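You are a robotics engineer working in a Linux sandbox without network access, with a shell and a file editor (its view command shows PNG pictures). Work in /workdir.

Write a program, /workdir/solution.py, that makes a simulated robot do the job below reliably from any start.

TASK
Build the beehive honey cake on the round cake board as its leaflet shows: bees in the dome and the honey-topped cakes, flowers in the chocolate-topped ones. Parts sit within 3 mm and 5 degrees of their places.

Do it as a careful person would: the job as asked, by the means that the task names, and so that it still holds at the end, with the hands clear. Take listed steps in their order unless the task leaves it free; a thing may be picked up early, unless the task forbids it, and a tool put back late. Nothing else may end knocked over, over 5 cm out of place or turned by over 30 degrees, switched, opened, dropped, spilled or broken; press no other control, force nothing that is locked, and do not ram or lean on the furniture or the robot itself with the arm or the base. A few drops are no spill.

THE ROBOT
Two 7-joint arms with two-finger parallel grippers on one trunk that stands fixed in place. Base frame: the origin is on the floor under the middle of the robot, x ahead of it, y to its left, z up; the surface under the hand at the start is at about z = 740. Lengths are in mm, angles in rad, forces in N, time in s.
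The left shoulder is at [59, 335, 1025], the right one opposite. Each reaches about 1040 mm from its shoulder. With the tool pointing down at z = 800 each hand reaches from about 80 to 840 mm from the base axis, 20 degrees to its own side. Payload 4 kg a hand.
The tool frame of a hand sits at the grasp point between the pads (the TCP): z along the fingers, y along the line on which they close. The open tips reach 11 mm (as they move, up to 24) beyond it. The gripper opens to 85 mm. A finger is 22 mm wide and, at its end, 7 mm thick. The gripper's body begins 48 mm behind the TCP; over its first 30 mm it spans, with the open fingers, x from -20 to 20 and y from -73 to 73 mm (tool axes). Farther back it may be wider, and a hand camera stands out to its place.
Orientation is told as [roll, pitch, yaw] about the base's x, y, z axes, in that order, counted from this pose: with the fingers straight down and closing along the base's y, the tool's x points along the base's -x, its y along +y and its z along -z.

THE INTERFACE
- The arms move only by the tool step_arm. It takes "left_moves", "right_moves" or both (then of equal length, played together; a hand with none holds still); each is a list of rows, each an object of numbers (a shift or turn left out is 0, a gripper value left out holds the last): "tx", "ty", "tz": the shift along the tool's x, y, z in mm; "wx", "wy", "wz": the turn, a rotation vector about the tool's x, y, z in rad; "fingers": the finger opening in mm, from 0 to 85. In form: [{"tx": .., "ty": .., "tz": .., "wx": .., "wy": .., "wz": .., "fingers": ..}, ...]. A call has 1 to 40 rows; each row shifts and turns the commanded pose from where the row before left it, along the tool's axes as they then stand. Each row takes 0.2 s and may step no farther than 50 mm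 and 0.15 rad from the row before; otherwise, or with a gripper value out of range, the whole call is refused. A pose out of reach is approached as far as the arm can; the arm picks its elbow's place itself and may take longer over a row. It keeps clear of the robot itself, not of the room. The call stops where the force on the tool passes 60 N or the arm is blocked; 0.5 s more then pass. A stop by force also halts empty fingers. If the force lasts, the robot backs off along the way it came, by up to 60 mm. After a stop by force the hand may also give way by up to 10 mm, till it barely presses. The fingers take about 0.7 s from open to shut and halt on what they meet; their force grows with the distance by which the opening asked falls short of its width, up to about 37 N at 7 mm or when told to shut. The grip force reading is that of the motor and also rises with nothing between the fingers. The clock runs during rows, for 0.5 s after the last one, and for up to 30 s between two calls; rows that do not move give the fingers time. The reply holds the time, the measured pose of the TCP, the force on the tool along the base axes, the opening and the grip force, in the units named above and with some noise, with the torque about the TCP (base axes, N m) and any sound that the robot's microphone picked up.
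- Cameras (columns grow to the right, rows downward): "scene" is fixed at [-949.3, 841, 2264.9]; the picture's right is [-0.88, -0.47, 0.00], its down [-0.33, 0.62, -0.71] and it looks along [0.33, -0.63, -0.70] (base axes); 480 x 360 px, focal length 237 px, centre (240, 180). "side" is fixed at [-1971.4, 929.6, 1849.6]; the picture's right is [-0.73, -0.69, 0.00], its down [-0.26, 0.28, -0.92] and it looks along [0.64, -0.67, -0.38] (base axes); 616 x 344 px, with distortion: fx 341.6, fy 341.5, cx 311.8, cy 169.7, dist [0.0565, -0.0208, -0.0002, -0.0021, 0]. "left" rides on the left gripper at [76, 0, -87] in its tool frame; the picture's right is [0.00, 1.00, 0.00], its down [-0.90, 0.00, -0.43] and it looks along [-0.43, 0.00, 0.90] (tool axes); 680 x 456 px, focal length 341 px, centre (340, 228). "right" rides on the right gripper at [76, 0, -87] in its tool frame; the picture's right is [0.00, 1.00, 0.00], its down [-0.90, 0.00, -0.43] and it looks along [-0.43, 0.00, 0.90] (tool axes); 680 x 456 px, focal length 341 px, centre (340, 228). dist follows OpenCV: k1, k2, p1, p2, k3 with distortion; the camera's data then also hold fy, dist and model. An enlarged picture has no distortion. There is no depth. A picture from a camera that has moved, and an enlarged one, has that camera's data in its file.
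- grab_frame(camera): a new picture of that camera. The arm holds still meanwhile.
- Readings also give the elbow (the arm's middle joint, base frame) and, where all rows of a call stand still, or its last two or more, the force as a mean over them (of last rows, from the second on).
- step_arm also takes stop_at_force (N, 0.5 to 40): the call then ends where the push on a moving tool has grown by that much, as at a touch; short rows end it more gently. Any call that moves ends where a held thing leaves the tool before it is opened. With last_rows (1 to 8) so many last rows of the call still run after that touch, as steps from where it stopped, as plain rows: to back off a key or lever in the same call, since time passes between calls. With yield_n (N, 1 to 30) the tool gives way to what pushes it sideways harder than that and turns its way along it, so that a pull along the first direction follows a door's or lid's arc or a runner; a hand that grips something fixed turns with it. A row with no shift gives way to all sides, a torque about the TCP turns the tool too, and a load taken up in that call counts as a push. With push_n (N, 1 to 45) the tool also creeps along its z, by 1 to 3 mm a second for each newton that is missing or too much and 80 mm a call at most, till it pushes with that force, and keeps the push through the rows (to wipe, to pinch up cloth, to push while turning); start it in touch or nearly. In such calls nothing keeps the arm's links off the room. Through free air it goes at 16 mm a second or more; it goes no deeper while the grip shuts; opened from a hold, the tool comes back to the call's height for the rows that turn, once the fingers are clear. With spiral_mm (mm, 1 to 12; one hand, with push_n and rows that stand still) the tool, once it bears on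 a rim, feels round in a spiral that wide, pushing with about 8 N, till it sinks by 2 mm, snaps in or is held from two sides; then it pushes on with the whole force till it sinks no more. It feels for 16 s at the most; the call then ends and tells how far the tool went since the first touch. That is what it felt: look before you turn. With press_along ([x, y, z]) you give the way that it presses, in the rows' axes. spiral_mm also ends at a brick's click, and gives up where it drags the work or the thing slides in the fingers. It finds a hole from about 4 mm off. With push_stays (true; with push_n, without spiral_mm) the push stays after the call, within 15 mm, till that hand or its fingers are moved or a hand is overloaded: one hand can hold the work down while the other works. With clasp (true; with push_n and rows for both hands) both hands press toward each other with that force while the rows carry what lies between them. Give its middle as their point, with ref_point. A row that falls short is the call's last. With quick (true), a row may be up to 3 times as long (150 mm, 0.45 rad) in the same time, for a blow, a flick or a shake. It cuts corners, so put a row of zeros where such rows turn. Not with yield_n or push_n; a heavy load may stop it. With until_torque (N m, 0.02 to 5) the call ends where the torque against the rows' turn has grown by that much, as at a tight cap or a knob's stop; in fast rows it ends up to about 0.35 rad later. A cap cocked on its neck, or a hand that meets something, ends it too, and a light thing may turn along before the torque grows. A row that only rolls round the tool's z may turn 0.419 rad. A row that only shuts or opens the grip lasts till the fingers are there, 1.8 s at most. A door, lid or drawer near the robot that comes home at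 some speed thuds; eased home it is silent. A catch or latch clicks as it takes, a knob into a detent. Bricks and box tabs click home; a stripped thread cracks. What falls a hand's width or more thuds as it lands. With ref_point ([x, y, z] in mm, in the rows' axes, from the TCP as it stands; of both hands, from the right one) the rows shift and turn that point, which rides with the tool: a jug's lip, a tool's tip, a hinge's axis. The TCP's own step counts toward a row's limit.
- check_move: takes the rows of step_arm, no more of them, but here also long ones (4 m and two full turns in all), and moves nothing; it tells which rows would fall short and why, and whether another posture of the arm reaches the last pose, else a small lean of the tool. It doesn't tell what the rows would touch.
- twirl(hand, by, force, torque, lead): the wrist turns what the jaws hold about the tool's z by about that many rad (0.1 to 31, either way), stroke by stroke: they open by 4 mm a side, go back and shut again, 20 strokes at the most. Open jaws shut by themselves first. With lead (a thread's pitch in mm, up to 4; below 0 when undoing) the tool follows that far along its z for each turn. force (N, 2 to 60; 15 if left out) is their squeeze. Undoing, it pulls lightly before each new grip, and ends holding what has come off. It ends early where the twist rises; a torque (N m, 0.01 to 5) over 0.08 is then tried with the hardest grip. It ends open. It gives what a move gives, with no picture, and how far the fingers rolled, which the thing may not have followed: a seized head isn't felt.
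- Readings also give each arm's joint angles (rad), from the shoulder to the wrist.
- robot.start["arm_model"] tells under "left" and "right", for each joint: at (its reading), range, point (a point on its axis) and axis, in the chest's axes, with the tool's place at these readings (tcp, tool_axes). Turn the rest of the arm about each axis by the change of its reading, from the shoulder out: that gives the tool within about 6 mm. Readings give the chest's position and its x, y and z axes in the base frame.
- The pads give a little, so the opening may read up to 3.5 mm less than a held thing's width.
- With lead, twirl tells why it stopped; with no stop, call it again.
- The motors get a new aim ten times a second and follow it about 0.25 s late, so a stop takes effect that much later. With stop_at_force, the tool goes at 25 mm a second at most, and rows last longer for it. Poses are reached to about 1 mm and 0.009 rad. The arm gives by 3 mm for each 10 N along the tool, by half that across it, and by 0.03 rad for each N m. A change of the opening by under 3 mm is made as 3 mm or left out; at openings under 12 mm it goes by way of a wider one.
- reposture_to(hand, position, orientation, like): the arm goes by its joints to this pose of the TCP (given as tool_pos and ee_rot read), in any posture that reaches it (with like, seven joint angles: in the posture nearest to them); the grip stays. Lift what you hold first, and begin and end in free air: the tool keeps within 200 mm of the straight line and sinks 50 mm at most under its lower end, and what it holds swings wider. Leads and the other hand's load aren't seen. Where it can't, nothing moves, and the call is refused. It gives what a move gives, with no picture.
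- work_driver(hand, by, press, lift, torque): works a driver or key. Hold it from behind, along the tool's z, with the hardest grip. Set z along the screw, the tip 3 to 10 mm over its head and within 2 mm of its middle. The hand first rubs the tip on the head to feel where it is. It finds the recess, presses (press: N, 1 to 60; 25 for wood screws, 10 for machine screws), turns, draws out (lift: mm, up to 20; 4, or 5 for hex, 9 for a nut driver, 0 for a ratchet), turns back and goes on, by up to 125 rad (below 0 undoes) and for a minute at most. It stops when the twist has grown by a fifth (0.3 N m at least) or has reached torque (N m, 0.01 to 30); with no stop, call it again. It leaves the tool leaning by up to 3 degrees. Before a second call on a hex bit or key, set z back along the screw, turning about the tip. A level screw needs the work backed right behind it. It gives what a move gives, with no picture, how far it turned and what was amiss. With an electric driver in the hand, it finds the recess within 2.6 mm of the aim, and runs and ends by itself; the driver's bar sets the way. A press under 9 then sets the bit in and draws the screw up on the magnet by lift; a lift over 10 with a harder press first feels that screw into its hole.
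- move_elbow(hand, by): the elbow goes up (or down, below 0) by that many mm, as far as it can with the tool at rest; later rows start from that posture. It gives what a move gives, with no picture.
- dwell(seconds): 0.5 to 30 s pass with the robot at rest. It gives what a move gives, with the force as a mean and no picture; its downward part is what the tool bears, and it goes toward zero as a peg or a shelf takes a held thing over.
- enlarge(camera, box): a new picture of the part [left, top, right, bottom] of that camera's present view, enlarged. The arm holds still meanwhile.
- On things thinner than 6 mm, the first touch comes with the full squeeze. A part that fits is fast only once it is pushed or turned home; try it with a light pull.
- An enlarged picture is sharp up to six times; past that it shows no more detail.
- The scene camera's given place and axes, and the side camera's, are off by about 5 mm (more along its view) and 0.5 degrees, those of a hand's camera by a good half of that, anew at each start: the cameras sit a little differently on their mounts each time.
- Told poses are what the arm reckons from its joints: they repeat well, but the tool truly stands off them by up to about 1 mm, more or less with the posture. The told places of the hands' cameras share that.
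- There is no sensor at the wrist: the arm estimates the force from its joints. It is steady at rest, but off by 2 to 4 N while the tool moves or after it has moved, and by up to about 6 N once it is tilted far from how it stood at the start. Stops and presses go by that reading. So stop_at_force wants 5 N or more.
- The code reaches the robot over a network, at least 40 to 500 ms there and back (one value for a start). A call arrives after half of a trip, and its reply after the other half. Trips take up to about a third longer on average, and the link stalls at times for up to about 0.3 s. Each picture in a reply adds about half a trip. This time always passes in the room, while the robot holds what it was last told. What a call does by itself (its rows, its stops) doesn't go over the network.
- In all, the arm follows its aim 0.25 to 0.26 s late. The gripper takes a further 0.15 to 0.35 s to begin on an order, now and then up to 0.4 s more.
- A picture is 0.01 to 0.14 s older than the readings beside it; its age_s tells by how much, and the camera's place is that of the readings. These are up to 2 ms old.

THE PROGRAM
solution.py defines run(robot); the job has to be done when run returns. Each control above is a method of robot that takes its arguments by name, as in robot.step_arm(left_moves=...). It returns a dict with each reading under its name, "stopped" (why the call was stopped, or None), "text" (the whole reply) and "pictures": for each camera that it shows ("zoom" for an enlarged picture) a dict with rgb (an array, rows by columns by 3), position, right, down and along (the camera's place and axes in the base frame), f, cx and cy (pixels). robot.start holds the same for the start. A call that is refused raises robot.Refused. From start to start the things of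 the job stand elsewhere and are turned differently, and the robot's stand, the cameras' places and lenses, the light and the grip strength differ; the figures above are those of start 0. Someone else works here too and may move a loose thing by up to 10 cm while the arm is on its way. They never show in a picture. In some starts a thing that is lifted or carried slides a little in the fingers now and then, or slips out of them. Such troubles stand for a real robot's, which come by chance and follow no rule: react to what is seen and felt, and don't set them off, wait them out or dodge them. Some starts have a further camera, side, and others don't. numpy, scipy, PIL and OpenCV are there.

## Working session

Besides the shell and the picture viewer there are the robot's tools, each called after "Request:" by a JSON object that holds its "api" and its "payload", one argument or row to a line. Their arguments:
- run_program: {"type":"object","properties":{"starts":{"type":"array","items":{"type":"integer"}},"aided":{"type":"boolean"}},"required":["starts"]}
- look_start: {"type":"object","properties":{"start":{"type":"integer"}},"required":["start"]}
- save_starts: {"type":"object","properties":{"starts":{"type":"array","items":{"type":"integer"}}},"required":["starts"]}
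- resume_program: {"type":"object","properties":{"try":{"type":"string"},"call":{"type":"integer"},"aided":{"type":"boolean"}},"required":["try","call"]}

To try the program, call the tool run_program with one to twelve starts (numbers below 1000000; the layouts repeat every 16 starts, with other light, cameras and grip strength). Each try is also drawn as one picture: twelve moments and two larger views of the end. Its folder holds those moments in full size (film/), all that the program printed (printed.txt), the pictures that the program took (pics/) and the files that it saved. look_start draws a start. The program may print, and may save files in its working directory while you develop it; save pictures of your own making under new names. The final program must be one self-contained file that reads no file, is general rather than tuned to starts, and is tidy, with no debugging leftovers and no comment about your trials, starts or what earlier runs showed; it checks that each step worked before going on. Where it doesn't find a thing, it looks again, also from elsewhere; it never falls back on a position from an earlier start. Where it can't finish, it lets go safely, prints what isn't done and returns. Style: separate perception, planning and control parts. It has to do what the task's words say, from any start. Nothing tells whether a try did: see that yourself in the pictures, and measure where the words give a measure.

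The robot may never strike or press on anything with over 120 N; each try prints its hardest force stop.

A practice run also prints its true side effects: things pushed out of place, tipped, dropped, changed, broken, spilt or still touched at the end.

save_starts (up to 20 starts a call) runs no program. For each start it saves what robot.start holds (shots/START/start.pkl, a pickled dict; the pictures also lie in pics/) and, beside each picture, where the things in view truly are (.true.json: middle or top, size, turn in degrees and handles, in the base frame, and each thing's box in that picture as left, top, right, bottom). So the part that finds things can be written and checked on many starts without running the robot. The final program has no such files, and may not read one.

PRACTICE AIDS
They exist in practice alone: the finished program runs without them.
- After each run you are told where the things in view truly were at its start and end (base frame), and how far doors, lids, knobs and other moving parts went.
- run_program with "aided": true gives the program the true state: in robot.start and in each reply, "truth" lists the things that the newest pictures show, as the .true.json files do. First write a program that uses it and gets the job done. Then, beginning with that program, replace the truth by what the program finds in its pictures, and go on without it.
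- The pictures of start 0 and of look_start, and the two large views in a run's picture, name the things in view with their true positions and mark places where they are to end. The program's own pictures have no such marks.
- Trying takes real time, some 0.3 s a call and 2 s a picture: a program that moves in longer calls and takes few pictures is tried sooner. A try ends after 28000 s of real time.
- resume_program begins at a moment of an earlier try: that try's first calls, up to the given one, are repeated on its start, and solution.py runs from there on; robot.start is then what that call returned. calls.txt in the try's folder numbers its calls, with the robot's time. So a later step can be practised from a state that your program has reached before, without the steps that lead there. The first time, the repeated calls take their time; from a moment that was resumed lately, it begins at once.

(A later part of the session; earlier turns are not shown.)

```bash
cd /workdir; cat src/20_vision.py src/25_detect.py
```

```text
# ======================================================================================
# Perception
# ======================================================================================

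PICTURE_SIZE = np.array([680, 456])
TONE_STEPS = np.array([14.0, 22.0, 0.045, 0.09, 14.0])   # the least step that counts as an edge

Fit = namedtuple("Fit", "pose quality seen")
Matches = namedtuple("Matches", "points normals pixels weights seen")


def table_colour(rgb):
    """The colour of the grey table, which fills most of a wide picture."""
    colours = np.log(rgb[:rgb.shape[0] * 6 // 10:3, ::3].reshape(-1, 3) + 4.0)
    warmth = colours[:, 0] - colours[:, 2]
    grey = colours[abs(warmth - np.percentile(warmth, 20)) < 0.06]
    return np.exp(np.median(grey - grey[:, 1:2], axis=0) + np.median(grey[:, 1]))


def sample(image, pixels):
    pixels = np.float32(pixels)
    return cv2.remap(image, pixels[..., 0], pixels[..., 1], cv2.INTER_LINEAR,
                     borderMode=cv2.BORDER_REPLICATE)


class Camera:
    """A hand's camera: its pose on the tool, its lens and its colour cast."""

    def __init__(self, picture, tool):
        axes = Rotation.from_matrix(np.c_[picture["right"], picture["down"], picture["along"]])
        self.mount = inv(tool) @ frame(picture["position"], axes.as_matrix())
        self.focal, self.centre = picture["f"], np.array([picture["cx"], picture["cy"]])
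        grey = table_colour(picture["rgb"])
        self.cast = grey / grey[1]

    def box_around(self, tool, points, margin):
        """The part of the picture to enlarge so as to show these points and a margin (mm)."""
        local = apply(inv(tool @ self.mount), points)
        scale = self.focal / np.maximum(local[:, 2:], 1)
        low = np.clip(((local[:, :2] - margin) * scale + self.centre).min(0), 0, PICTURE_SIZE)
        high = np.clip(((local[:, :2] + margin) * scale + self.centre).max(0), 0, PICTURE_SIZE)
        half = PICTURE_SIZE / 2 * np.clip(((high - low) / PICTURE_SIZE).max(), 0.18, 1)
        middle = np.clip((low + high) / 2, half, PICTURE_SIZE - half)
        return [int(round(value)) for value in (*(middle - half), *(middle + half))]


class View:
    """A picture from a hand's camera, with its tones and the place it was taken from."""

    def __init__(self, picture, camera, tool, gap):
        self.camera, self.tool, self.gap, self.screens = camera, tool, gap, []
        self.focal, self.centre = picture["f"], np.array([picture["cx"], picture["cy"]]) - 0.5
        self.lens = np.array([[self.focal, 0, self.centre[0]], [0, self.focal, self.centre[1]], Z])
        rgb = np.ascontiguousarray(picture["rgb"])
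        if picture.get("dist") is not None:
            lens = self.lens.copy()
            lens[1, 1] = picture["fy"]
            rgb = cv2.undistort(rgb, lens, np.array(picture["dist"], float), None, self.lens)
        self.size = np.array(rgb.shape[1::-1])
        self.rgb = cv2.GaussianBlur(np.float32((rgb + 4.0) / camera.cast), (0, 0), 0.7)
        red, green, blue = cv2.split(self.rgb)
        redness, yellowness = np.log(red / green), np.log(green / blue)
        self.tones = cv2.merge([green, red - blue, np.clip(redness - yellowness, -0.25, 0.3),
                                np.clip(redness + yellowness, -0.1, 0.35)])
        self.clear = self._clear_of_gripper()
        plain = (abs(redness) + abs(yellowness) < 0.1) & (self.clear > 0)
        self.grey = np.median(green[plain][::7] if plain.any() else green)

    @property
    def pose(self):
        return self.tool @ self.camera.mount

    @property
    def eye(self):
        return self.pose[:3, 3]

    def _clear_of_gripper(self):
        mask = np.ones(self.size[::-1], np.uint8)
        for hull in finger_hulls(self.gap):
            self.blank(mask, apply(self.tool, hull))
        return cv2.erode(mask, np.ones((7, 7), np.uint8))

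    def blank(self, mask, points):
        cv2.fillConvexPoly(mask, cv2.convexHull(np.int32(self.project(points).round())), 0)

    def changed(self, **fields):
        view = copy.copy(self)
        vars(view).update(fields)
        return view

    def screened(self, subject, things):
        """This view, knowing that the other things may hide parts of the subject."""
        sight = unit(subject.position - self.eye)
        return self.changed(screens=[
            thing for thing in things if thing is not subject
            and norm(np.cross(thing.position - self.eye, sight))
            < thing.kind.shape.reach + subject.kind.shape.reach])

    def project(self, points):
        local = apply(inv(self.pose), points)
        return local[..., :2] / np.maximum(local[..., 2:], 1) * self.focal + self.centre

    def rays(self, pixels):
        flat = (np.asarray(pixels, float) - self.centre) / self.focal
        return unit(np.concatenate([flat, np.ones_like(flat[..., :1])], -1) @ self.pose[:3, :3].T)

    def at_height(self, points, z):
        """The points moved along their lines of sight to a height."""
        rays = points - self.eye
        return self.eye + rays * (z - self.eye[2]) / rays[..., 2:]

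    def pixel_size(self, points):
        return np.maximum((points - self.eye) @ self.pose[:3, 2], 1) / self.focal

    def shows(self, points):
        """Which points lie in the picture, and behind neither the gripper nor a screen."""
        pixels = self.project(points)
        inside = ((pixels > 3) & (pixels < self.size - 4)).all(-1)
        columns, rows = np.clip(pixels, 0, self.size - 1).astype(int).T
        between = abs(apply(inv(self.tool), points)[:, 1]) < self.gap / 2 - 1
        near = norm(points - self.tool[:3, 3], axis=1) < 55
        shown = inside & ((self.clear[rows, columns] > 0) | between & near)
        for thing in self.screens:
            shown &= ~thing.hides(points, self.eye)
        return shown

    def trace(self, shape, pose):
        """A shape's outline here: points, pixels, normals along which the tone falls, tones,
        and the share of the outline that is in view."""
        points, tangents, falling, tones = shape.outline(pose, self.eye)
        pixels, ahead, beside = self.project(
            np.stack([points, points + 0.1 * tangents, points + 0.1 * falling]))
        normals = unit(ahead - pixels) @ np.array([[0, -1], [1, 0]])
        normals *= np.where(((beside - pixels) * normals).sum(1) < 0, -1, 1)[:, None]
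        seen = self.shows(points)
        return points[seen], pixels[seen], normals[seen], tones[seen], np.r_[seen, 0].mean()


def match_edges(view, shape, pose, radius):
    """For each point of the outline, the edge in the picture within the radius (mm)."""
    points, pixels, normals, tones, seen = view.trace(shape, pose)
    if len(points) < 8:
        return None
    reach = max(radius / view.pixel_size(points).mean(), 1.5)
    step = max(0.5, reach / 12)
    span = max(2, round(1.2 / step))
    offsets = np.arange(-round(reach / step) - span, round(reach / step) + span + 1) * step
    lines = pixels[:, None] + offsets[:, None] * normals[:, None]
    sideways = (normals @ np.array([[0, -1], [1, 0]]))[:, None]
    toned, coloured = (sum(sample(image, lines + k * sideways) for k in (-1.3, 0, 1.3)) / 3
                       for image in (view.tones, view.rgb))
    falls = np.dstack([toned[:, :-2 * span] - toned[:, 2 * span:],
                       norm(coloured[:, :-2 * span] - coloured[:, 2 * span:], axis=2) / 1.5])
    rows = np.arange(len(points))
    strength = falls[rows, :, tones] / TONE_STEPS[tones][:, None]
    before, middle, after = strength[:, :-2], strength[:, 1:-1], strength[:, 2:]
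    offsets = offsets[span + 1:-span - 1]
    peaks = np.where((middle >= before) & (middle > after), np.maximum(middle, 0), 0)
    best = np.argmax(np.sqrt(peaks) * np.exp(-0.7 * (offsets / reach) ** 2), axis=1)
    before, middle, after = before[rows, best], middle[rows, best], after[rows, best]
    nudge = np.clip((after - before) / np.maximum(4 * middle - 2 * (before + after), 1e-6), -1, 1)
    found = pixels + (offsets[best] + nudge * step)[:, None] * normals
    return Matches(points, normals, found, np.clip(2 * peaks[rows, best] - 0.5, 0, 1), seen)


def misfit(view, points, matches):
    """How far (mm) each point lies from its matched edge."""
    apart = ((view.project(points) - matches.pixels) * matches.normals).sum(1)
    return apart * view.pixel_size(points)


def slack(shifts, turns, axes=np.eye(3), lever=np.zeros(3)):
    """The stiffness of a guess that may be off by so much along and about the axes, at the point
    that the lever leads to from its origin."""
    motion = np.kron(np.eye(2), axes.T)
    motion[:3, 3:] = axes.T @ np.cross(np.eye(3), lever).T
    return motion.T / np.square([*shifts, *turns]) @ motion


def refine(views, shape, pose, stiffness, radii=(2.5, 1.5, 1.0, 0.7, 0.7)):
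    """Fits a pose to the edges in the views, tied to the guess with that stiffness."""
    guess, quality, seen = pose, 0.0, 0.0
    for radius in radii:
        found = [(view, match_edges(view, shape, pose, radius)) for view in views]
        found = [(view, matches, apply(inv(pose), matches.points))
                 for view, matches in found if matches]
        if not found:
            return Fit(pose, 0.0, 0.0)
        for _ in range(3):
            drift = np.r_[pose[:3, 3] - guess[:3, 3], spin_vector(pose @ inv(guess))]
            system, load, shares = stiffness, stiffness @ drift, []
            for view, matches, local in found:
                points = apply(pose, local)
                errors, grain = misfit(view, points, matches), view.pixel_size(points)
                slant = ((view.project(points) - view.centre) * matches.normals).sum(1)
                pull = np.c_[matches.normals, -slant / view.focal] @ view.pose[:3, :3].T
                rates, noise = np.c_[pull, np.cross(points - pose[:3, 3], pull)], 0.12 + 0.3 * grain
                trust = matches.weights / (1 + (errors / np.maximum(noise, radius / 4)) ** 2)
                weighted = rates.T * trust * 40 / len(points) / noise ** 2
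                system, load = system + weighted @ rates, load + weighted @ errors
                shares.append(np.mean(matches.weights * (abs(errors) < 0.3 + 0.7 * grain)))
            change = -np.linalg.solve(system, load)
            pose = frame(pose[:3, 3] + change[:3], spin(change[3:]) @ pose[:3, :3])
        quality, seen = np.mean(shares), max(matches.seen for _, matches, _ in found)
    return Fit(pose, quality, seen)


def sweep(view, shape, poses, radius):
    """Slides each pose's outline over the picture, up to the radius (mm) each way.
    Gives (score, pose, pixel shift) for each, the best first."""
    grain = float(view.pixel_size(poses[0][:3, 3]))
    shrink = min(1.0, grain / max(0.6, radius / 14))
    small = cv2.resize(view.tones / np.float32(TONE_STEPS[:ANY]), None, fx=shrink, fy=shrink,
                       interpolation=cv2.INTER_AREA)
    small = cv2.GaussianBlur(small, (0, 0), 0.8)
    slopes = np.stack(np.gradient(small, axis=(1, 0)), -1)
    slopes /= norm(slopes, axis=-1, keepdims=True) + 0.25
    steps = np.arange(-int(radius / grain * shrink), int(radius / grain * shrink) + 1)
    shifts = np.array(list(itertools.product(steps, steps)))
    results = []
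    for pose in poses:
        _, pixels, normals, tones, seen = view.trace(shape, pose)
        if len(pixels) < 8:
            continue
        cells = np.int32((pixels + 0.5) * shrink) + shifts[:, None]
        cells = np.clip(cells, 0, np.array(small.shape[1::-1]) - 1)
        first, second = (-(slopes[cells[..., 1], cells[..., 0], np.where(tones == ANY, tone, tones)]
                           * normals).sum(-1) for tone in (BRIGHT, ORANGE))
        agreement = np.where(tones == ANY, np.maximum(abs(first), abs(second)), first)
        scores = agreement.mean(1) * min(1, 0.6 + seen)
        results.append((scores.max(), pose, shifts[scores.argmax()] / shrink))
    return sorted(results, key=lambda result: -result[0])


def locate(view, shape, poses, radius, stiffness, keep=2, plane=Z):
    """The best fit of a shape near one of the poses, which may be off by the radius within
    the plane that has the given normal."""
    fits = [Fit(poses[0], 0.0, 0.0)]
    for _, pose, shift in sweep(view, shape, poses, radius)[:keep]:
        ray = view.rays(view.project(pose[:3, 3]) + shift)
        origin = view.eye + ray * ((pose[:3, 3] - view.eye) @ plane) / (ray @ plane)
        fits.append(refine([view], shape, frame(origin, pose[:3, :3]), stiffness))
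    return max(fits, key=lambda fit: fit.quality)


def fit_pads(views):
    """Where views of a hand's own pads show them, in the tool frame: the error of its camera's
    pose on the tool."""
    views = [view.changed(tool=np.eye(4), clear=np.ones_like(view.clear)) for view in views]
    pads, steps = pad_shape(views[0].gap), np.arange(-9, 10, 3)
    rough = sorted((refine(views, pads, frame(shift), slack((5,) * 3, (0.003,) * 3), (2, 1.2))
                    for shift in corners(steps, steps, steps)), key=lambda fit: -fit.quality)
    return max((refine(views, pads, guess.pose, slack((5,) * 3, (0.03,) * 3), (1.2, 0.8, 0.5, 0.4))
                for guess in rough[:6]), key=lambda fit: fit.quality)


LIKELY, SURE, EXACT = 0.48, 0.7, 0.85        # grades of a fit's quality
CELL = 12.0                                  # grain of the map of what else stands on the table


def resting(kind):
    """The stiffness of a guess at a thing that rests on a known surface."""
    tilt = 0.06 if kind.tip else 0.003
    return slack((5, 5, 0.5), (tilt, tilt, 0.3 if kind.shows_yaw else 1e-3))


def unbound(kind, pose):
    """The stiffness of a guess at a thing that may lean on anything."""
    return slack((8, 8, 8), (0.3, 0.3, 0.3 if kind.shows_yaw else 1e-3), pose[:3, :3])


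def settled(kind, pose, z):
    """A measured pose made to rest at that height, and level if a cake's, where it nearly does."""
    if not -3.5 < pose[2, 3] - z < 2 or not kind.tip and tilt_of(pose) > 2 * DEGREE:
        return pose
    return frame((*pose[:2, 3], z), pose[:3, :3] if kind.tip else spin(yaw_of(pose) * Z))


def at_hand(pose):
    """Whether a pose is over the part of the table that the arms reach."""
    return flat_distance(pose[:3, 3], (400, 0)) < 760


def overlap(first, second):
    """Whether two things would take up the same room."""
    return any(one.kind.shape.distance(one.pose, other.hull.mean(0)) < 2
               for one, other in ((first, second), (second, first)))


def overhead(view, tone, z, grain):
    """One tone of the view laid out on a level grid: its origin, the tone and what is seen."""
    size = int(2.6 * (view.eye[2] - z) / grain)
    origin = np.array([*(view.eye[:2] - size * grain / 2), z])
    to_picture = view.lens @ view.pose[:3, :3].T @ np.c_[grain * X, grain * Y, origin - view.eye]
    blur = max(0.3, 0.6 * grain * view.focal / (view.eye[2] - z))
    laid, seen = (cv2.warpPerspective(image, to_picture, (size, size),
                                      flags=cv2.WARP_INVERSE_MAP | cv2.INTER_LINEAR)
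                  for image in (cv2.GaussianBlur(view.tones[..., tone], (0, 0), blur), view.clear))
    return origin, laid / TONE_STEPS[tone], cv2.erode(seen, np.ones((5, 5), np.uint8))


def spot(view, kind, floor):
    """Where the view shows something like the kind's cue: (score, level pose on the floor)."""
    grain, cue = np.clip(kind.radius / 16, 2, 5), kind.cue
    origin, tone, seen = overhead(view, cue.tone, floor + cue.centre[2], grain)
    slopes = np.dstack(np.gradient(np.float32(tone), axis=(1, 0)))
    slopes *= (seen / (np.hypot(slopes[..., 0], slopes[..., 1]) + 0.2))[..., None]
    points, tangents, falling, _ = cue.outline(1e4 * Z)
    normals = np.cross(tangents, Z)
    normals *= np.sign((normals * falling).sum(1, keepdims=True)) / len(points)
    half = int(norm(points[:, :2], axis=1).max() / grain) + 2
    yaws, scores = around(90)[:45] if kind is RACK else [0.0], []
    for yaw in yaws:
        stencil = np.zeros((2 * half + 1, 2 * half + 1, 2), np.float32)
        turn = spin(yaw * Z).T[:, :2]
        columns, rows = (points @ turn / grain + half).round().astype(int).T
        np.add.at(stencil, (rows, columns), -normals @ turn)
        scores.append(sum(cv2.filter2D(slopes[..., i], -1, stencil[..., i]) for i in (0, 1)))
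    score, best = np.max(scores, axis=0), np.argmax(scores, axis=0)
    peaks = (score > 0.25) & (score == cv2.dilate(score, np.ones((half + 3,) * 2)))
    return [(score[row, column], level((*(origin[:2] + grain * np.array([column, row])), floor),
                                       yaws[best[row, column]]))
            for row, column in np.argwhere(peaks)]


def coloured_like(view, kind, place):
    """Whether the inside of the kind's cue at this place has the colour of its kind."""
    if kind not in PARTS:
        return True
    radii = np.linspace(kind.bore + 2, 0.8 * kind.radius, 4)
    inside = apply(place, lathe(*((radius, kind.cue.centre[2]) for radius in radii), sides=16))
    red, green, blue = np.log(sample(view.rgb, view.project(inside)[None])[0] / view.grey).T
    if kind is FLOWER:
        return np.mean((red - green > 0.08) & (green - blue < 0.06)) > 0.2
    if kind is BEE:
        return np.mean((red - green < 0.25) & (green - blue > 0.2)) > 0.2
    if kind is CHOCOLATE:
        return np.mean((red - green > 0.08) & (red - blue < 0.75) & (red < 0.25)) > 0.5
    if kind in LAYERS:
        return np.mean((red - green < 0.2) & (abs(red - blue - 0.17) < 0.33) & (green > -0.2)) > 0.7
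    return np.mean((red - green > 0.1) & (green - blue > 0.2) & (red > -0.1)) > 0.6


def fit_cue(view, views, kind, place, known):
    """Fits a kind's shape where one view shows its cue, then to the nearest views."""
    middle, poses = apply(place, kind.cue.centre), [place @ rest for rest in kind.rests]
    if kind.tip:
        poses = [frame(view.at_height(middle, pose[2, 3]), pose[:3, :3]) for pose in poses]
    guess = Thing(kind, poses[0])
    fit = locate(view.screened(guess, known), kind.shape, poses, 4 + kind.radius / 12,
                 resting(kind), keep=3 if kind.tip else 1)
    if fit.quality < LIKELY - 0.1 or fit.seen < 0.5:
        return fit._replace(quality=0.0)
    views = (other.screened(guess, known) for other in
             sorted(views, key=lambda other: norm(other.eye - middle) / other.focal))
    views = list(itertools.islice(
        (other for other in views if other.trace(kind.shape, fit.pose)[4] > 0.5), 4))
    fit = refine(views or [view], kind.shape, fit.pose, resting(kind), radii=(3, 2, 1.5))
    z = min((pose[2, 3] for pose in poses), key=lambda z: abs(z - fit.pose[2, 3]))
    return fit._replace(pose=settled(kind, fit.pose, z))


def detect(views, kinds, known=(), floor=TABLE):
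    """The things of these kinds that rest on the floor, besides the known ones, and no more of
    a kind than the kit has."""
    rated, sure = [], list(known)

    def fits_among(thing, things):
        return (sum(other.kind is thing.kind for other in things) < thing.kind.count
                and not any(overlap(thing, other) for other in things))

    for kind in kinds:
        cues = [(score, place, view) for view in views for score, place in spot(view, kind, floor)
                if at_hand(place)]
        tried = []
        for _, place, view in sorted(cues, key=lambda cue: -cue[0]):
            if (len(tried) < 3 * kind.count + 4 and coloured_like(view, kind, place)
                    and sum(norm(place[:3, 3] - other) < 15 for other in tried) < 2
                    and fits_among(Thing(kind, place @ kind.rests[0]), sure)):
                tried.append(place[:3, 3])
                fit = fit_cue(view, views, kind, place, sure)
                rated.append((fit.quality, Thing(kind, fit.pose)))
                if fit.quality > SURE and fits_among(rated[-1][1], sure):
                    sure.append(rated[-1][1])
    found = []
    for quality, thing in sorted(rated, key=lambda entry: -entry[0] - entry[1].kind.radius / 400):
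        if quality > LIKELY and fits_among(thing, [*known, *found]):
            found.append(thing)
    return found


def stereo_points(first, second, things):
    """Points on whatever two views, a short step to the picture's right apart, show besides
    the known things."""
    if apply(inv(first.pose), second.eye)[0] < 0:
        first, second = second, first
    right = unit(second.eye - first.eye)
    down = unit(np.cross(first.pose[:3, 2], right))
    axes, span = np.c_[right, down, np.cross(right, down)], 128
    lens = first.lens + span * np.outer(X, Z)
    layers = []
    for view in (first, second):
        open_part = view.clear.copy()
        for thing in things:
            if (view.pixel_size(thing.hull) * view.focal > 20).all():
                view.blank(open_part, thing.hull)
        to_picture = view.lens @ view.pose[:3, :3].T @ axes @ inv(lens)
        grey = np.uint8(np.clip(110 * view.rgb[..., 1] / view.grey, 0, 255))
        layers.append([cv2.warpPerspective(image, to_picture, tuple(view.size + (span, 0)),
                                           flags=cv2.WARP_INVERSE_MAP | cv2.INTER_LINEAR)
                       for image in (grey, cv2.erode(open_part, np.ones((13, 13), np.uint8),
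                                                     borderValue=0))])
    (left_grey, left_open), (right_grey, right_open) = layers
    matcher = cv2.StereoSGBM_create(0, span, 7, P1=400, P2=2400, disp12MaxDiff=1,
                                    uniquenessRatio=15, speckleWindowSize=150, speckleRange=1)
    disparity = matcher.compute(left_grey, right_grey) / 16
    edgy = abs(cv2.Sobel(cv2.blur(left_grey, (3, 3)), cv2.CV_32F, 1, 0)) > 40
    rows, columns = np.nonzero(edgy & (left_open > 0) & (disparity > 8))
    shifts = disparity[rows, columns]
    matches = (columns - shifts).round().astype(int)
    alike = abs(left_grey[rows, columns].astype(int) - right_grey[rows, matches]) < 25
    rays = np.c_[columns, rows, np.ones(len(rows))] @ (axes @ inv(lens)).T
    points = first.eye + rays * (first.focal * norm(second.eye - first.eye) / shifts)[:, None]
    return points[alike & (right_open[rows, matches] > 0) & (points[:, 2] > TABLE + CELL / 2)]


def pillars(points, things):
    """The tops of upright pillars, one to a cell of the table, that cover those of the points
    that are well attested and belong to none of the things."""
    for thing in things:
        points = thing.disown(points)
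    cells, members, counts = np.unique(np.floor((points - TABLE * Z) / CELL + 0.5), axis=0,
                                       return_inverse=True, return_counts=True)
    middles = np.stack([np.bincount(members.ravel(), values) / counts for values in points.T], -1)
    attested = np.nonzero(counts >= 6)[0][::-1]
    return middles[attested[np.unique(cells[attested, :2], axis=0, return_index=True)[1]]]
```

```bash
cd /workdir; cat src/27_track.py src/30_arm_model.py src/32_world.py
```

```text
def leeway(thing):
    """The stiffness of a guess at a known thing, by what it rests on."""
    if not thing.in_hole:
        return resting(thing.kind)
    return slack((0.7, 0.7, 0.5), (0.015, 0.015, 0.3), lever=thing.base.top - thing.position)


def credible(fit, thing):
    """Whether a fit is good enough to be the thing. Little shows of a laden board, and a thing
    that may lie anyhow has to fit better than one that is seated."""
    loose = not (thing.in_hole or thing.base and not thing.kind.tip)
    return fit.seen > 0.15 and fit.quality > LIKELY + (-0.1 if thing.kind is BOARD else 0.1 * loose)


def likeliest(fits, margin=0.06):
    """The best of fits that come in the order of their likelihood: a later one has to be better
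    by the margin, and none is asked for after an exact one."""
    best = None
    for fit in fits:
        if not best or fit.quality > best.quality + margin:
            best = fit
        if best.quality > EXACT:
            break
    return best


def track(view, thing, things, earlier=()):
    """Fits a thing that still rests as it did, near where it is believed to be, in this view and
    any earlier ones that agree with it. Gives None if it isn't there."""
    kind, view, guess, tied = thing.kind, view.screened(thing, things), thing.pose, leeway(thing)

    def fits():
        yield refine([view], kind.shape, guess, tied)
        if not earlier:
            turns = kind.shows_yaw and kind in PARTS
            poses = [frame(thing.position, spin(yaw * Z) @ guess[:3, :3])
                     for yaw in around(24)[:24 // kind.folds + 1 if turns else 1]]
            yield locate(view, kind.shape, poses, 10, tied, keep=3)

    fit = likeliest(fits())
    if not credible(fit, thing):
        return None
    if earlier:
        joint = (refine([view, *earlier], kind.shape, pose, tied, (1.5, 1.2, 0.8, 0.7))
                 for pose in (guess, fit.pose))
        fit = likeliest([likeliest(joint, 0), fit], 0.12)
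        fit = fit._replace(pose=shifted(fit.pose, (guess - fit.pose)[2, 3] * Z))
    return fit._replace(pose=settled(kind, fit.pose, guess[2, 3]))


def any_lie(view, kind, point):
    """The best fit of a thing whose middle is near the point, however it leans."""
    spacing, most = (0.5, 2.7) if kind.tip else (0.2, 0.7)
    spins = around(round(12 / kind.folds)) / kind.folds if kind.shows_yaw else [0]
    leans = [spin(tilt * way) for tilt in np.arange(0, most, spacing)
             for way in heading(around(max(1, round(TAU * np.sin(tilt) / spacing))))]
    turns = [lean @ spin(yaw * Z) for lean in leans for yaw in spins]
    poses = [frame(point - turn @ kind.middle, turn) for turn in turns]
    loose = slack((8,) * 3, (0.3,) * 3)
    fit = locate(view, kind.shape, poses, 8 + kind.radius / 3, loose, keep=8)
    if kind is not BEE:
        return fit
    rolled = [fit.pose @ frame(rotation=spin(roll * X)) for roll in around(24)]
    return likeliest([fit, locate(view, kind.shape, rolled, 3, loose, keep=4)], 0)


def triangulate(first, second, kind, pose):
    """The fit to both views of a thing that the first shows in this pose, at any distance."""
    along, across = (unit(pose[:3, 3] - view.eye) for view in (first, second))
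    rough = locate(second, kind.shape, [pose], 15, slack((0.3,) * 3, (0.01,) * 3),
                   plane=unit(across - along * (along @ across)))
    fit = refine([first, second], kind.shape, rough.pose, unbound(kind, pose),
                 (4, 3, 2, 1.5, 1, 0.7))
    return fit._replace(quality=fit.quality * min(1, 2 * fit.seen))


def examine(views, thing, things):
    """Fits a thing near where it is believed to be, however it lies, to two views from different
    sides. Gives None if it isn't there."""
    kind, views = thing.kind, [view.screened(thing, things) for view in views]

    def fits():
        for view in views:
            rough = track(view, thing, things) or thing
            fit = refine(views, kind.shape, rough.pose, leeway(thing))
            yield fit._replace(pose=settled(kind, fit.pose, thing.pose[2, 3]))
        if kind is not BOARD:
            yield triangulate(*views, kind, thing.pose)
            for first, second in (views, views[::-1]):
                lie = any_lie(first, kind, apply(thing.pose, kind.middle))
                yield triangulate(first, second, kind, lie.pose)

    fit = likeliest(fits())
    return fit if credible(fit, thing) else None


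def colour_marks(view, kind, others):
    """Pixels at which the view shows a topper's colour where the other things don't account for
    it, or a bee's stripes; the plainest first."""
    red, green, blue = np.moveaxis(np.log(view.rgb / view.grey), -1, 0)
    span = max(2.0, 6 * view.focal / (view.eye[2] - TABLE))
    if kind is BEE:
        marks = np.float32((green - blue > 0.45) & (red - green < 0.34) & (green > 0))
        stripe = np.ones((int(span) | 1,) * 2)
        bridged = cv2.morphologyEx(marks * np.exp(green), cv2.MORPH_CLOSE, stripe)
        for other in others:
            if other.kind in PARTS:
                view.blank(marks, other.hull + 4 * unit(other.hull - other.hull.mean(0)))
        marks += 4 * np.maximum(0.75 * bridged - np.exp(green), 0)
    else:
        marks = np.float32((red - green > 0.1) & (green - blue < -0.02) & (red > 0.3))
    for other in others:
        if other.kind is kind:
            view.blank(marks, other.hull)
    marks = cv2.GaussianBlur(marks * view.clear, (0, 0), span)
    marks -= 1.5 * cv2.GaussianBlur(marks, (0, 0), 3 * span)
    peaks = (marks > 0.05) & (marks == cv2.dilate(marks, np.ones((int(5 * span),) * 2)))
    return np.argwhere(peaks)[np.argsort(-marks[peaks]), ::-1]


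def sightings(view, thing, others):
    """Poses near which the view may show a lost thing, on the table or on another thing."""
    kind = thing.kind
    if kind.tip:
        for ray in view.rays(colour_marks(view, kind, others)[:3]):
            line = view.at_height(view.eye + ray, np.arange(TABLE + 160, TABLE, -2)[:, None])
            landed = [other.kind.shape.distance(other.pose, line) < 7 for other in others]
            landed.append(line[:, 2] < TABLE + (9 if kind is BEE else 21))
            yield level(line[np.argmax(np.any(landed, axis=0))])
        return
    below = [other for other in others
             if kind is not BOARD and not other.kind.tip and view.shows(other.hull).any()]
    for floor in sorted({TABLE, *(round(other.top[2]) for other in below)}):
        bases = [other for other in below if round(other.top[2]) == floor]
        known = [other for other in others if other.top[2] > floor + 8 or other.kind is kind]
        for found in detect([view], [kind], known, floor):
            if not bases or any(flat_distance(base.position, found.position) < base.kind.radius
                                for base in bases):
                yield found.pose if kind.shows_yaw else level(found.position, yaw_of(thing.pose))


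def track_held(view, kind, held):
    """The fit, in the tool frame, of a part last held at that pose; None if it isn't seen.
    Only a part that has plainly moved is sought where it may have slid to."""
    soft = not (kind.tip or kind.held_inside)
    share = np.clip(view.gap / 2 / kind.radius, 0.8, 1) if soft else 1
    shape, pose = kind.shape.pinched(inv(held), share), view.tool @ held
    pivot = view.tool @ frame(held[:3, 3] if kind.tip else (fingertip(view.gap) - 10) * Z)
    stiffness = slack((1.5, 0.3, 0.3), (0.02, 0.06, 0.03), pivot[:3, :3], (pivot - pose)[:3, 3])
    if not kind.shows_yaw:
        stiffness = stiffness + slack((1e3,) * 3, (1e3, 1e3, 1e-3), pose[:3, :3])
    fit = refine([view], shape, pose, stiffness, (3, 2.5, 1.5, 1.0, 0.7, 0.7))
    stayed = within((2, 5 * DEGREE), kind, fit.pose, pose)
    if fit.quality < (EXACT if not stayed else SURE + 0.1 if kind.tip else SURE - 0.1):
        slid = [shifted(pivot @ frame(rotation=spin(turn * Y)) @ inv(pivot) @ pose, -sink * Z)
                for sink in (0, 3, 6) for turn in np.arange(-5, 6) * (0.25 if kind.tip else 0.1)]
        other = locate(view, shape, slid, 8, stiffness / 9, keep=4)
        if deviation(kind, other.pose, pose)[0] < 12:
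            fit = likeliest([fit, other])
    return fit._replace(pose=inv(view.tool) @ fit.pose) if fit.quality > LIKELY else None


def doorway_darkness(view, ring):
    """For each degree round a ring, how much duller its side is there than to either side of
    it, as at the doorway; NaN where the view doesn't show that."""
    ways = heading(around(360))
    side = ring.position + 59 * ways + np.linspace(6, 11, 6)[:, None, None] * Z
    orange = sample(view.tones, view.project(side))[..., ORANGE].mean(0) / view.grey
    shown = ((unit(view.eye - side[3]) * ways).sum(1) > 0.17) & view.shows(side[3])
    orange = np.where(shown, orange, np.nan)
    before, door, after = (np.mean([np.roll(orange, -step) for step in range(*span)], axis=0)
                           for span in ((-15, -8), (-8, 9), (9, 16)))
    return ((before + after) / 2 - door) / (np.maximum(before, after) + 0.05)


# ======================================================================================
# Planning
# ======================================================================================


class Linkage:
    """An arm's joints and links, from the robot's own model of them."""

    home = np.array([-0.65, 0.12, 0, 1.72, 0, 1.3, 0])   # at rest to the side, the elbow up

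    def __init__(self, model, chest):
        self.zero, self.limits = np.array(model["at"]), np.array(model["range"])
        self.points, self.axes = apply(chest, model["point"]), unit(model["axis"]) @ chest[:3, :3].T
        self.tool = chest @ frame(model["tcp"], np.array(model["tool_axes"]).T)
        self.shoulder = self.points[1]
        chain = np.vstack([self.points[[1, 3, 5]], self.tool[:3, 3]])
        self.upper, self.fore, self.hand = norm(np.diff(chain, axis=0), axis=1)

    def forward(self, joints):
        """The tool's pose at these joint angles, and the Jacobian (m and rad)."""
        moved, axes, points = np.eye(4), [], []
        for axis, point, angle in zip(self.axes, self.points, joints - self.zero):
            axes.append(moved[:3, :3] @ axis)
            points.append(apply(moved, point))
            turn = spin(angle * axis)
            moved = moved @ frame(point - turn @ point, turn)
        tool = moved @ self.tool
        return tool, np.c_[np.cross(axes, tool[:3, 3] - points) / 1000, axes].T

    def follow(self, joints, poses, margin):
        """The joint angles after the tool has passed these poses, or None if a joint would
        come nearer to its limit than the margin."""
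        margin = min(margin, self.play(joints) - 0.05)
        for pose in poses:
            before = joints
            for _ in range(2):
                tool, rates = self.forward(joints)
                error = np.r_[(pose[:3, 3] - tool[:3, 3]) / 1000, spin_vector(pose @ inv(tool))]
                damped = rates @ rates.T + 1e-5 * np.eye(6)
                joints = joints + rates.T @ np.linalg.solve(damped, error)
            if self.play(joints) < margin or norm(joints - before) > 1:
                return None
        return joints

    def play(self, joints):
        """How far the joints are from their limits, and the elbow and the wrist from straight."""
        return min(*(joints - self.limits[:, 0]), *(self.limits[:, 1] - joints),
                   joints[3] - 0.1, joints[5] - 0.05)

    def strain(self, tools):
        """How awkward these tool poses are with the elbow up: 0 at ease, infinite out of reach."""
        span = tools[..., :3, 3] - self.hand * tools[..., :3, 2] - self.shoulder
        length, along = norm(span, axis=-1, keepdims=True), unit(span)
        foot = (self.upper ** 2 - self.fore ** 2 + length ** 2) / (2 * length)
        up = unit(Z - along * along[..., 2:])
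        elbow = foot * along + up * np.sqrt(np.maximum(self.upper ** 2 - foot ** 2, 0))
        forearm = unit(span - elbow)
        x, y, z = np.einsum("...i,...ij->j...", forearm, tools[..., :3, :3])
        hinges = (unit(np.cross(forearm, tools[..., :3, 2])) * np.cross(up, along)).sum(-1)
        stretch = length[..., 0] / (self.upper + self.fore)
        terms = [(stretch, (0.4, 0.5, 0.9, 0.96, 0.982), (1.5, 0, 0, 0.5, 1.5)),
                 (np.arctan2(np.hypot(x, y), z), (0.3, 0.7, 1.6, 1.85), (1.5, 0, 0, 1.5)),
                 (abs(np.arctan2(y, x)), (0, 2.0, 2.7), (0, 0.2, 1.5)),
                 (hinges, (-0.7, 0, 1.01), (1, 0, 0)),
                 (span[..., 0], (130, 200, 1000), (1, 0, 0))]
        return sum(np.interp(*term, left=np.inf, right=np.inf) for term in terms)


def placed(poses, balls):
    """Balls given in a moving frame, at these poses of it."""
    poses = np.asarray(poses)
    centres = balls[..., :3] @ poses[..., :3, :3].swapaxes(-1, -2) + poses[..., None, :3, 3]
    return np.concatenate([centres, np.broadcast_to(balls[..., 3:], centres[..., :1].shape)], -1)


def headroom(balls):
    """How high over the table each set of balls is."""
    return (balls[..., 2] - balls[..., 3]).min(-1) - TABLE


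class World:
    """What stands on the table: the things of the kit, and pillars round everything else."""

    AMPLE = 30.0             # more room than this is not told apart

    def __init__(self):
        self.things = []
        self.set_clutter([])

    def set_clutter(self, tops):
        cells = [(x, y, z) for x, y, top in tops for z in np.arange(top, TABLE - CELL / 2, -CELL)]
        self.tops, self.clutter = np.reshape(tops, (-1, 3)), cKDTree(np.reshape(cells, (-1, 3)))

    def all_of(self, kind):
        return [thing for thing in self.things if thing.kind is kind]

    def lacks(self, kind):
        return len(self.all_of(kind)) < kind.count

    def resting_on(self, base):
        return [thing for thing in self.things if thing.base is base]

    def besides(self, thing):
        return [other for other in self.things if other is not thing]

    def under(self, thing):
        """The highest thing that lies beneath this one's middle; None for the table."""
        middle = apply(thing.pose, thing.kind.middle)
        below = [other for other in self.besides(thing)
                 if other.top[2] < middle[2] and not self.bears(thing, other)
                 and other.kind.shape.distance(other.pose, (*middle[:2], other.top[2] - 10)) < 0]
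        return max(below, key=lambda other: other.top[2], default=None)

    def bears(self, base, thing):
        return thing.base is not None and (thing.base is base or self.bears(base, thing.base))

    def taking_up(self, part, site):
        """The other things that lie where the part is to go."""
        return [thing for thing in self.resting_on(site.base) if thing is not part
                and flat_distance(thing.position, site.poses[0][:3, 3])
                < thing.kind.radius + part.kind.radius + 4]

    def neighbours(self, part):
        """The parts that may be in a hand's way to this one: the loose ones, then the cakes
        round the hive; the nearest first."""
        apart = {other: flat_distance(other.position, part.position) - other.kind.radius
                 for other in self.besides(part)
                 if other.kind in ((HONEY, CHOCOLATE) if other.base else PARTS)}
        near = [other for other in apart
                if apart[other] < part.kind.radius + (30 if other.base else 70)]
        return sorted(near, key=lambda other: (other.base is not None, apart[other]))

    def forget(self, thing):
        for load in self.resting_on(thing):
            self.forget(load)
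        self.things.remove(thing)

    def correct(self, thing, pose):
        """Takes a new measurement of a thing; what it carries goes along."""
        for load in self.resting_on(thing):
            self.correct(load, pose @ inv(thing.pose) @ load.pose)
        thing.pose = pose

    def room(self, balls, without=()):
        """The least room that each set of balls has; the table doesn't count."""
        if balls.size > 200_000:
            return np.concatenate([self.room(half, without) for half in np.array_split(balls, 2)])
        points, radii = balls[..., :3].reshape(-1, 3), balls[..., 3].ravel()
        apart = self.clutter.query(points, distance_upper_bound=radii.max(initial=0) + 40)[0]
        apart -= CELL / 3
        for thing in self.things:
            if thing not in without:
                low, high, pad = thing.hull.min(0), thing.hull.max(0), radii[:, None] + self.AMPLE
                near = ((points > low - pad) & (points < high + pad)).all(1)
                apart[near] = np.minimum(apart[near],
                                         thing.kind.shape.distance(thing.pose, points[near]))
        return np.minimum(apart - radii, self.AMPLE).reshape(balls.shape[:-1]).min(-1)

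    def room_around(self, part):
        return self.room(np.r_[part.position, 20][None], [part, part.base])

    def free_spots(self, part, count):
        """Roomy points of the table, well apart, as near as may be to where both arms reach."""
        points = corners(range(380, 701, 20), range(-400, 461, 20), (TABLE,))
        balls = np.c_[points + 10 * Z, np.full(len(points), part.kind.radius + 25)]
        room, spots = self.room(balls[:, None], [part]), []
        for index in np.argsort(flat_distance(points, (520, 0)) - 15 * room):
            if room[index] > 0 and all(norm(points[index] - spot) > 140 for spot in spots):
                spots.append(points[index])
        return spots[:count]


def ways(start, goal, stride=35.0):
    """Paths from one tool pose to another that go up, across and down; low ones come first."""
    middle = (start[:3, 3] + goal[:3, 3]) / 2
    detours = itertools.product((0, 35, 70, 110, 160, 220, 290), (0, 120, 240))
    for rise, back in sorted(detours, key=lambda detour: detour[0] + detour[1] / 2):
        cruise = min(start[2, 3], goal[2, 3]) + rise
        first, last = (shifted(pose, max(0, cruise - pose[2, 3]) * Z) for pose in (start, goal))
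        via = np.r_[middle[0] - back, middle[1], (first[2, 3] + last[2, 3]) / 2]
        up = glide(start, first, stride) + [first] if cruise > start[2, 3] else []
        down = [last] + glide(last, goal, stride) if cruise > goal[2, 3] else []
        for across in sorted((glide(first, last, stride, turns, via) for turns in (0, 1, -1)),
                             key=len)[:2]:
            yield up + across + down


def route(world, linkage, joints, start, goal, balls, without=(), margin=0.05):
    """A free path that the arm can follow, and the joint angles at its end; or None."""
    ends = placed([start, goal], balls)
    at_ends = np.minimum(world.room(ends, without), headroom(ends)) - 2
    for path in ways(start, goal):
        swept = placed(path, balls)
        away = flat_distance(swept[:, None, 0], ends[:, 0])
        needed = np.minimum(20, (at_ends + 0.2 * away).min(1))
        if (np.minimum(world.room(swept, without), headroom(swept)) >= needed).all():
            end = linkage.follow(joints, path, margin)
            if end is not None:
                return path, end
    return None


def viewpoints(world, arm, target, eyes):
    """Tool poses that show the target from one of the eyes, as (cost, pose); the best first."""
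    forward = unit((target - arm.linkage.shoulder) * (1, 1, 0))
    turns = [spin(lean * np.cross(forward, Z)) @ spin(yaw * Z) @ POINTING_DOWN
             for lean in (-0.2, 0, 0.3, 0.6, 0.85) for yaw in around(16)]
    tools = np.array([frame(eye - turn @ arm.camera.mount[:3, 3], turn)
                      for eye in eyes for turn in turns])
    right, down, along = (inv(tools @ arm.camera.mount) @ np.r_[target, 1]).T[:3]
    aside = np.maximum(abs(right) / 0.7, abs(down + 0.25 * along) / 0.25) / np.maximum(along, 1)
    balls = placed(tools, hand_balls(FULL_GAP))
    free = (aside < 1) & (np.minimum(world.room(balls), headroom(balls)) > 22)
    costs = np.where(free, arm.linkage.strain(tools) + aside, np.inf)
    costs += np.repeat(np.arange(len(eyes)), len(turns)) * 0.3
    return [(costs[i], tools[i]) for i in np.argsort(costs)[:6] if costs[i] < np.inf]
```

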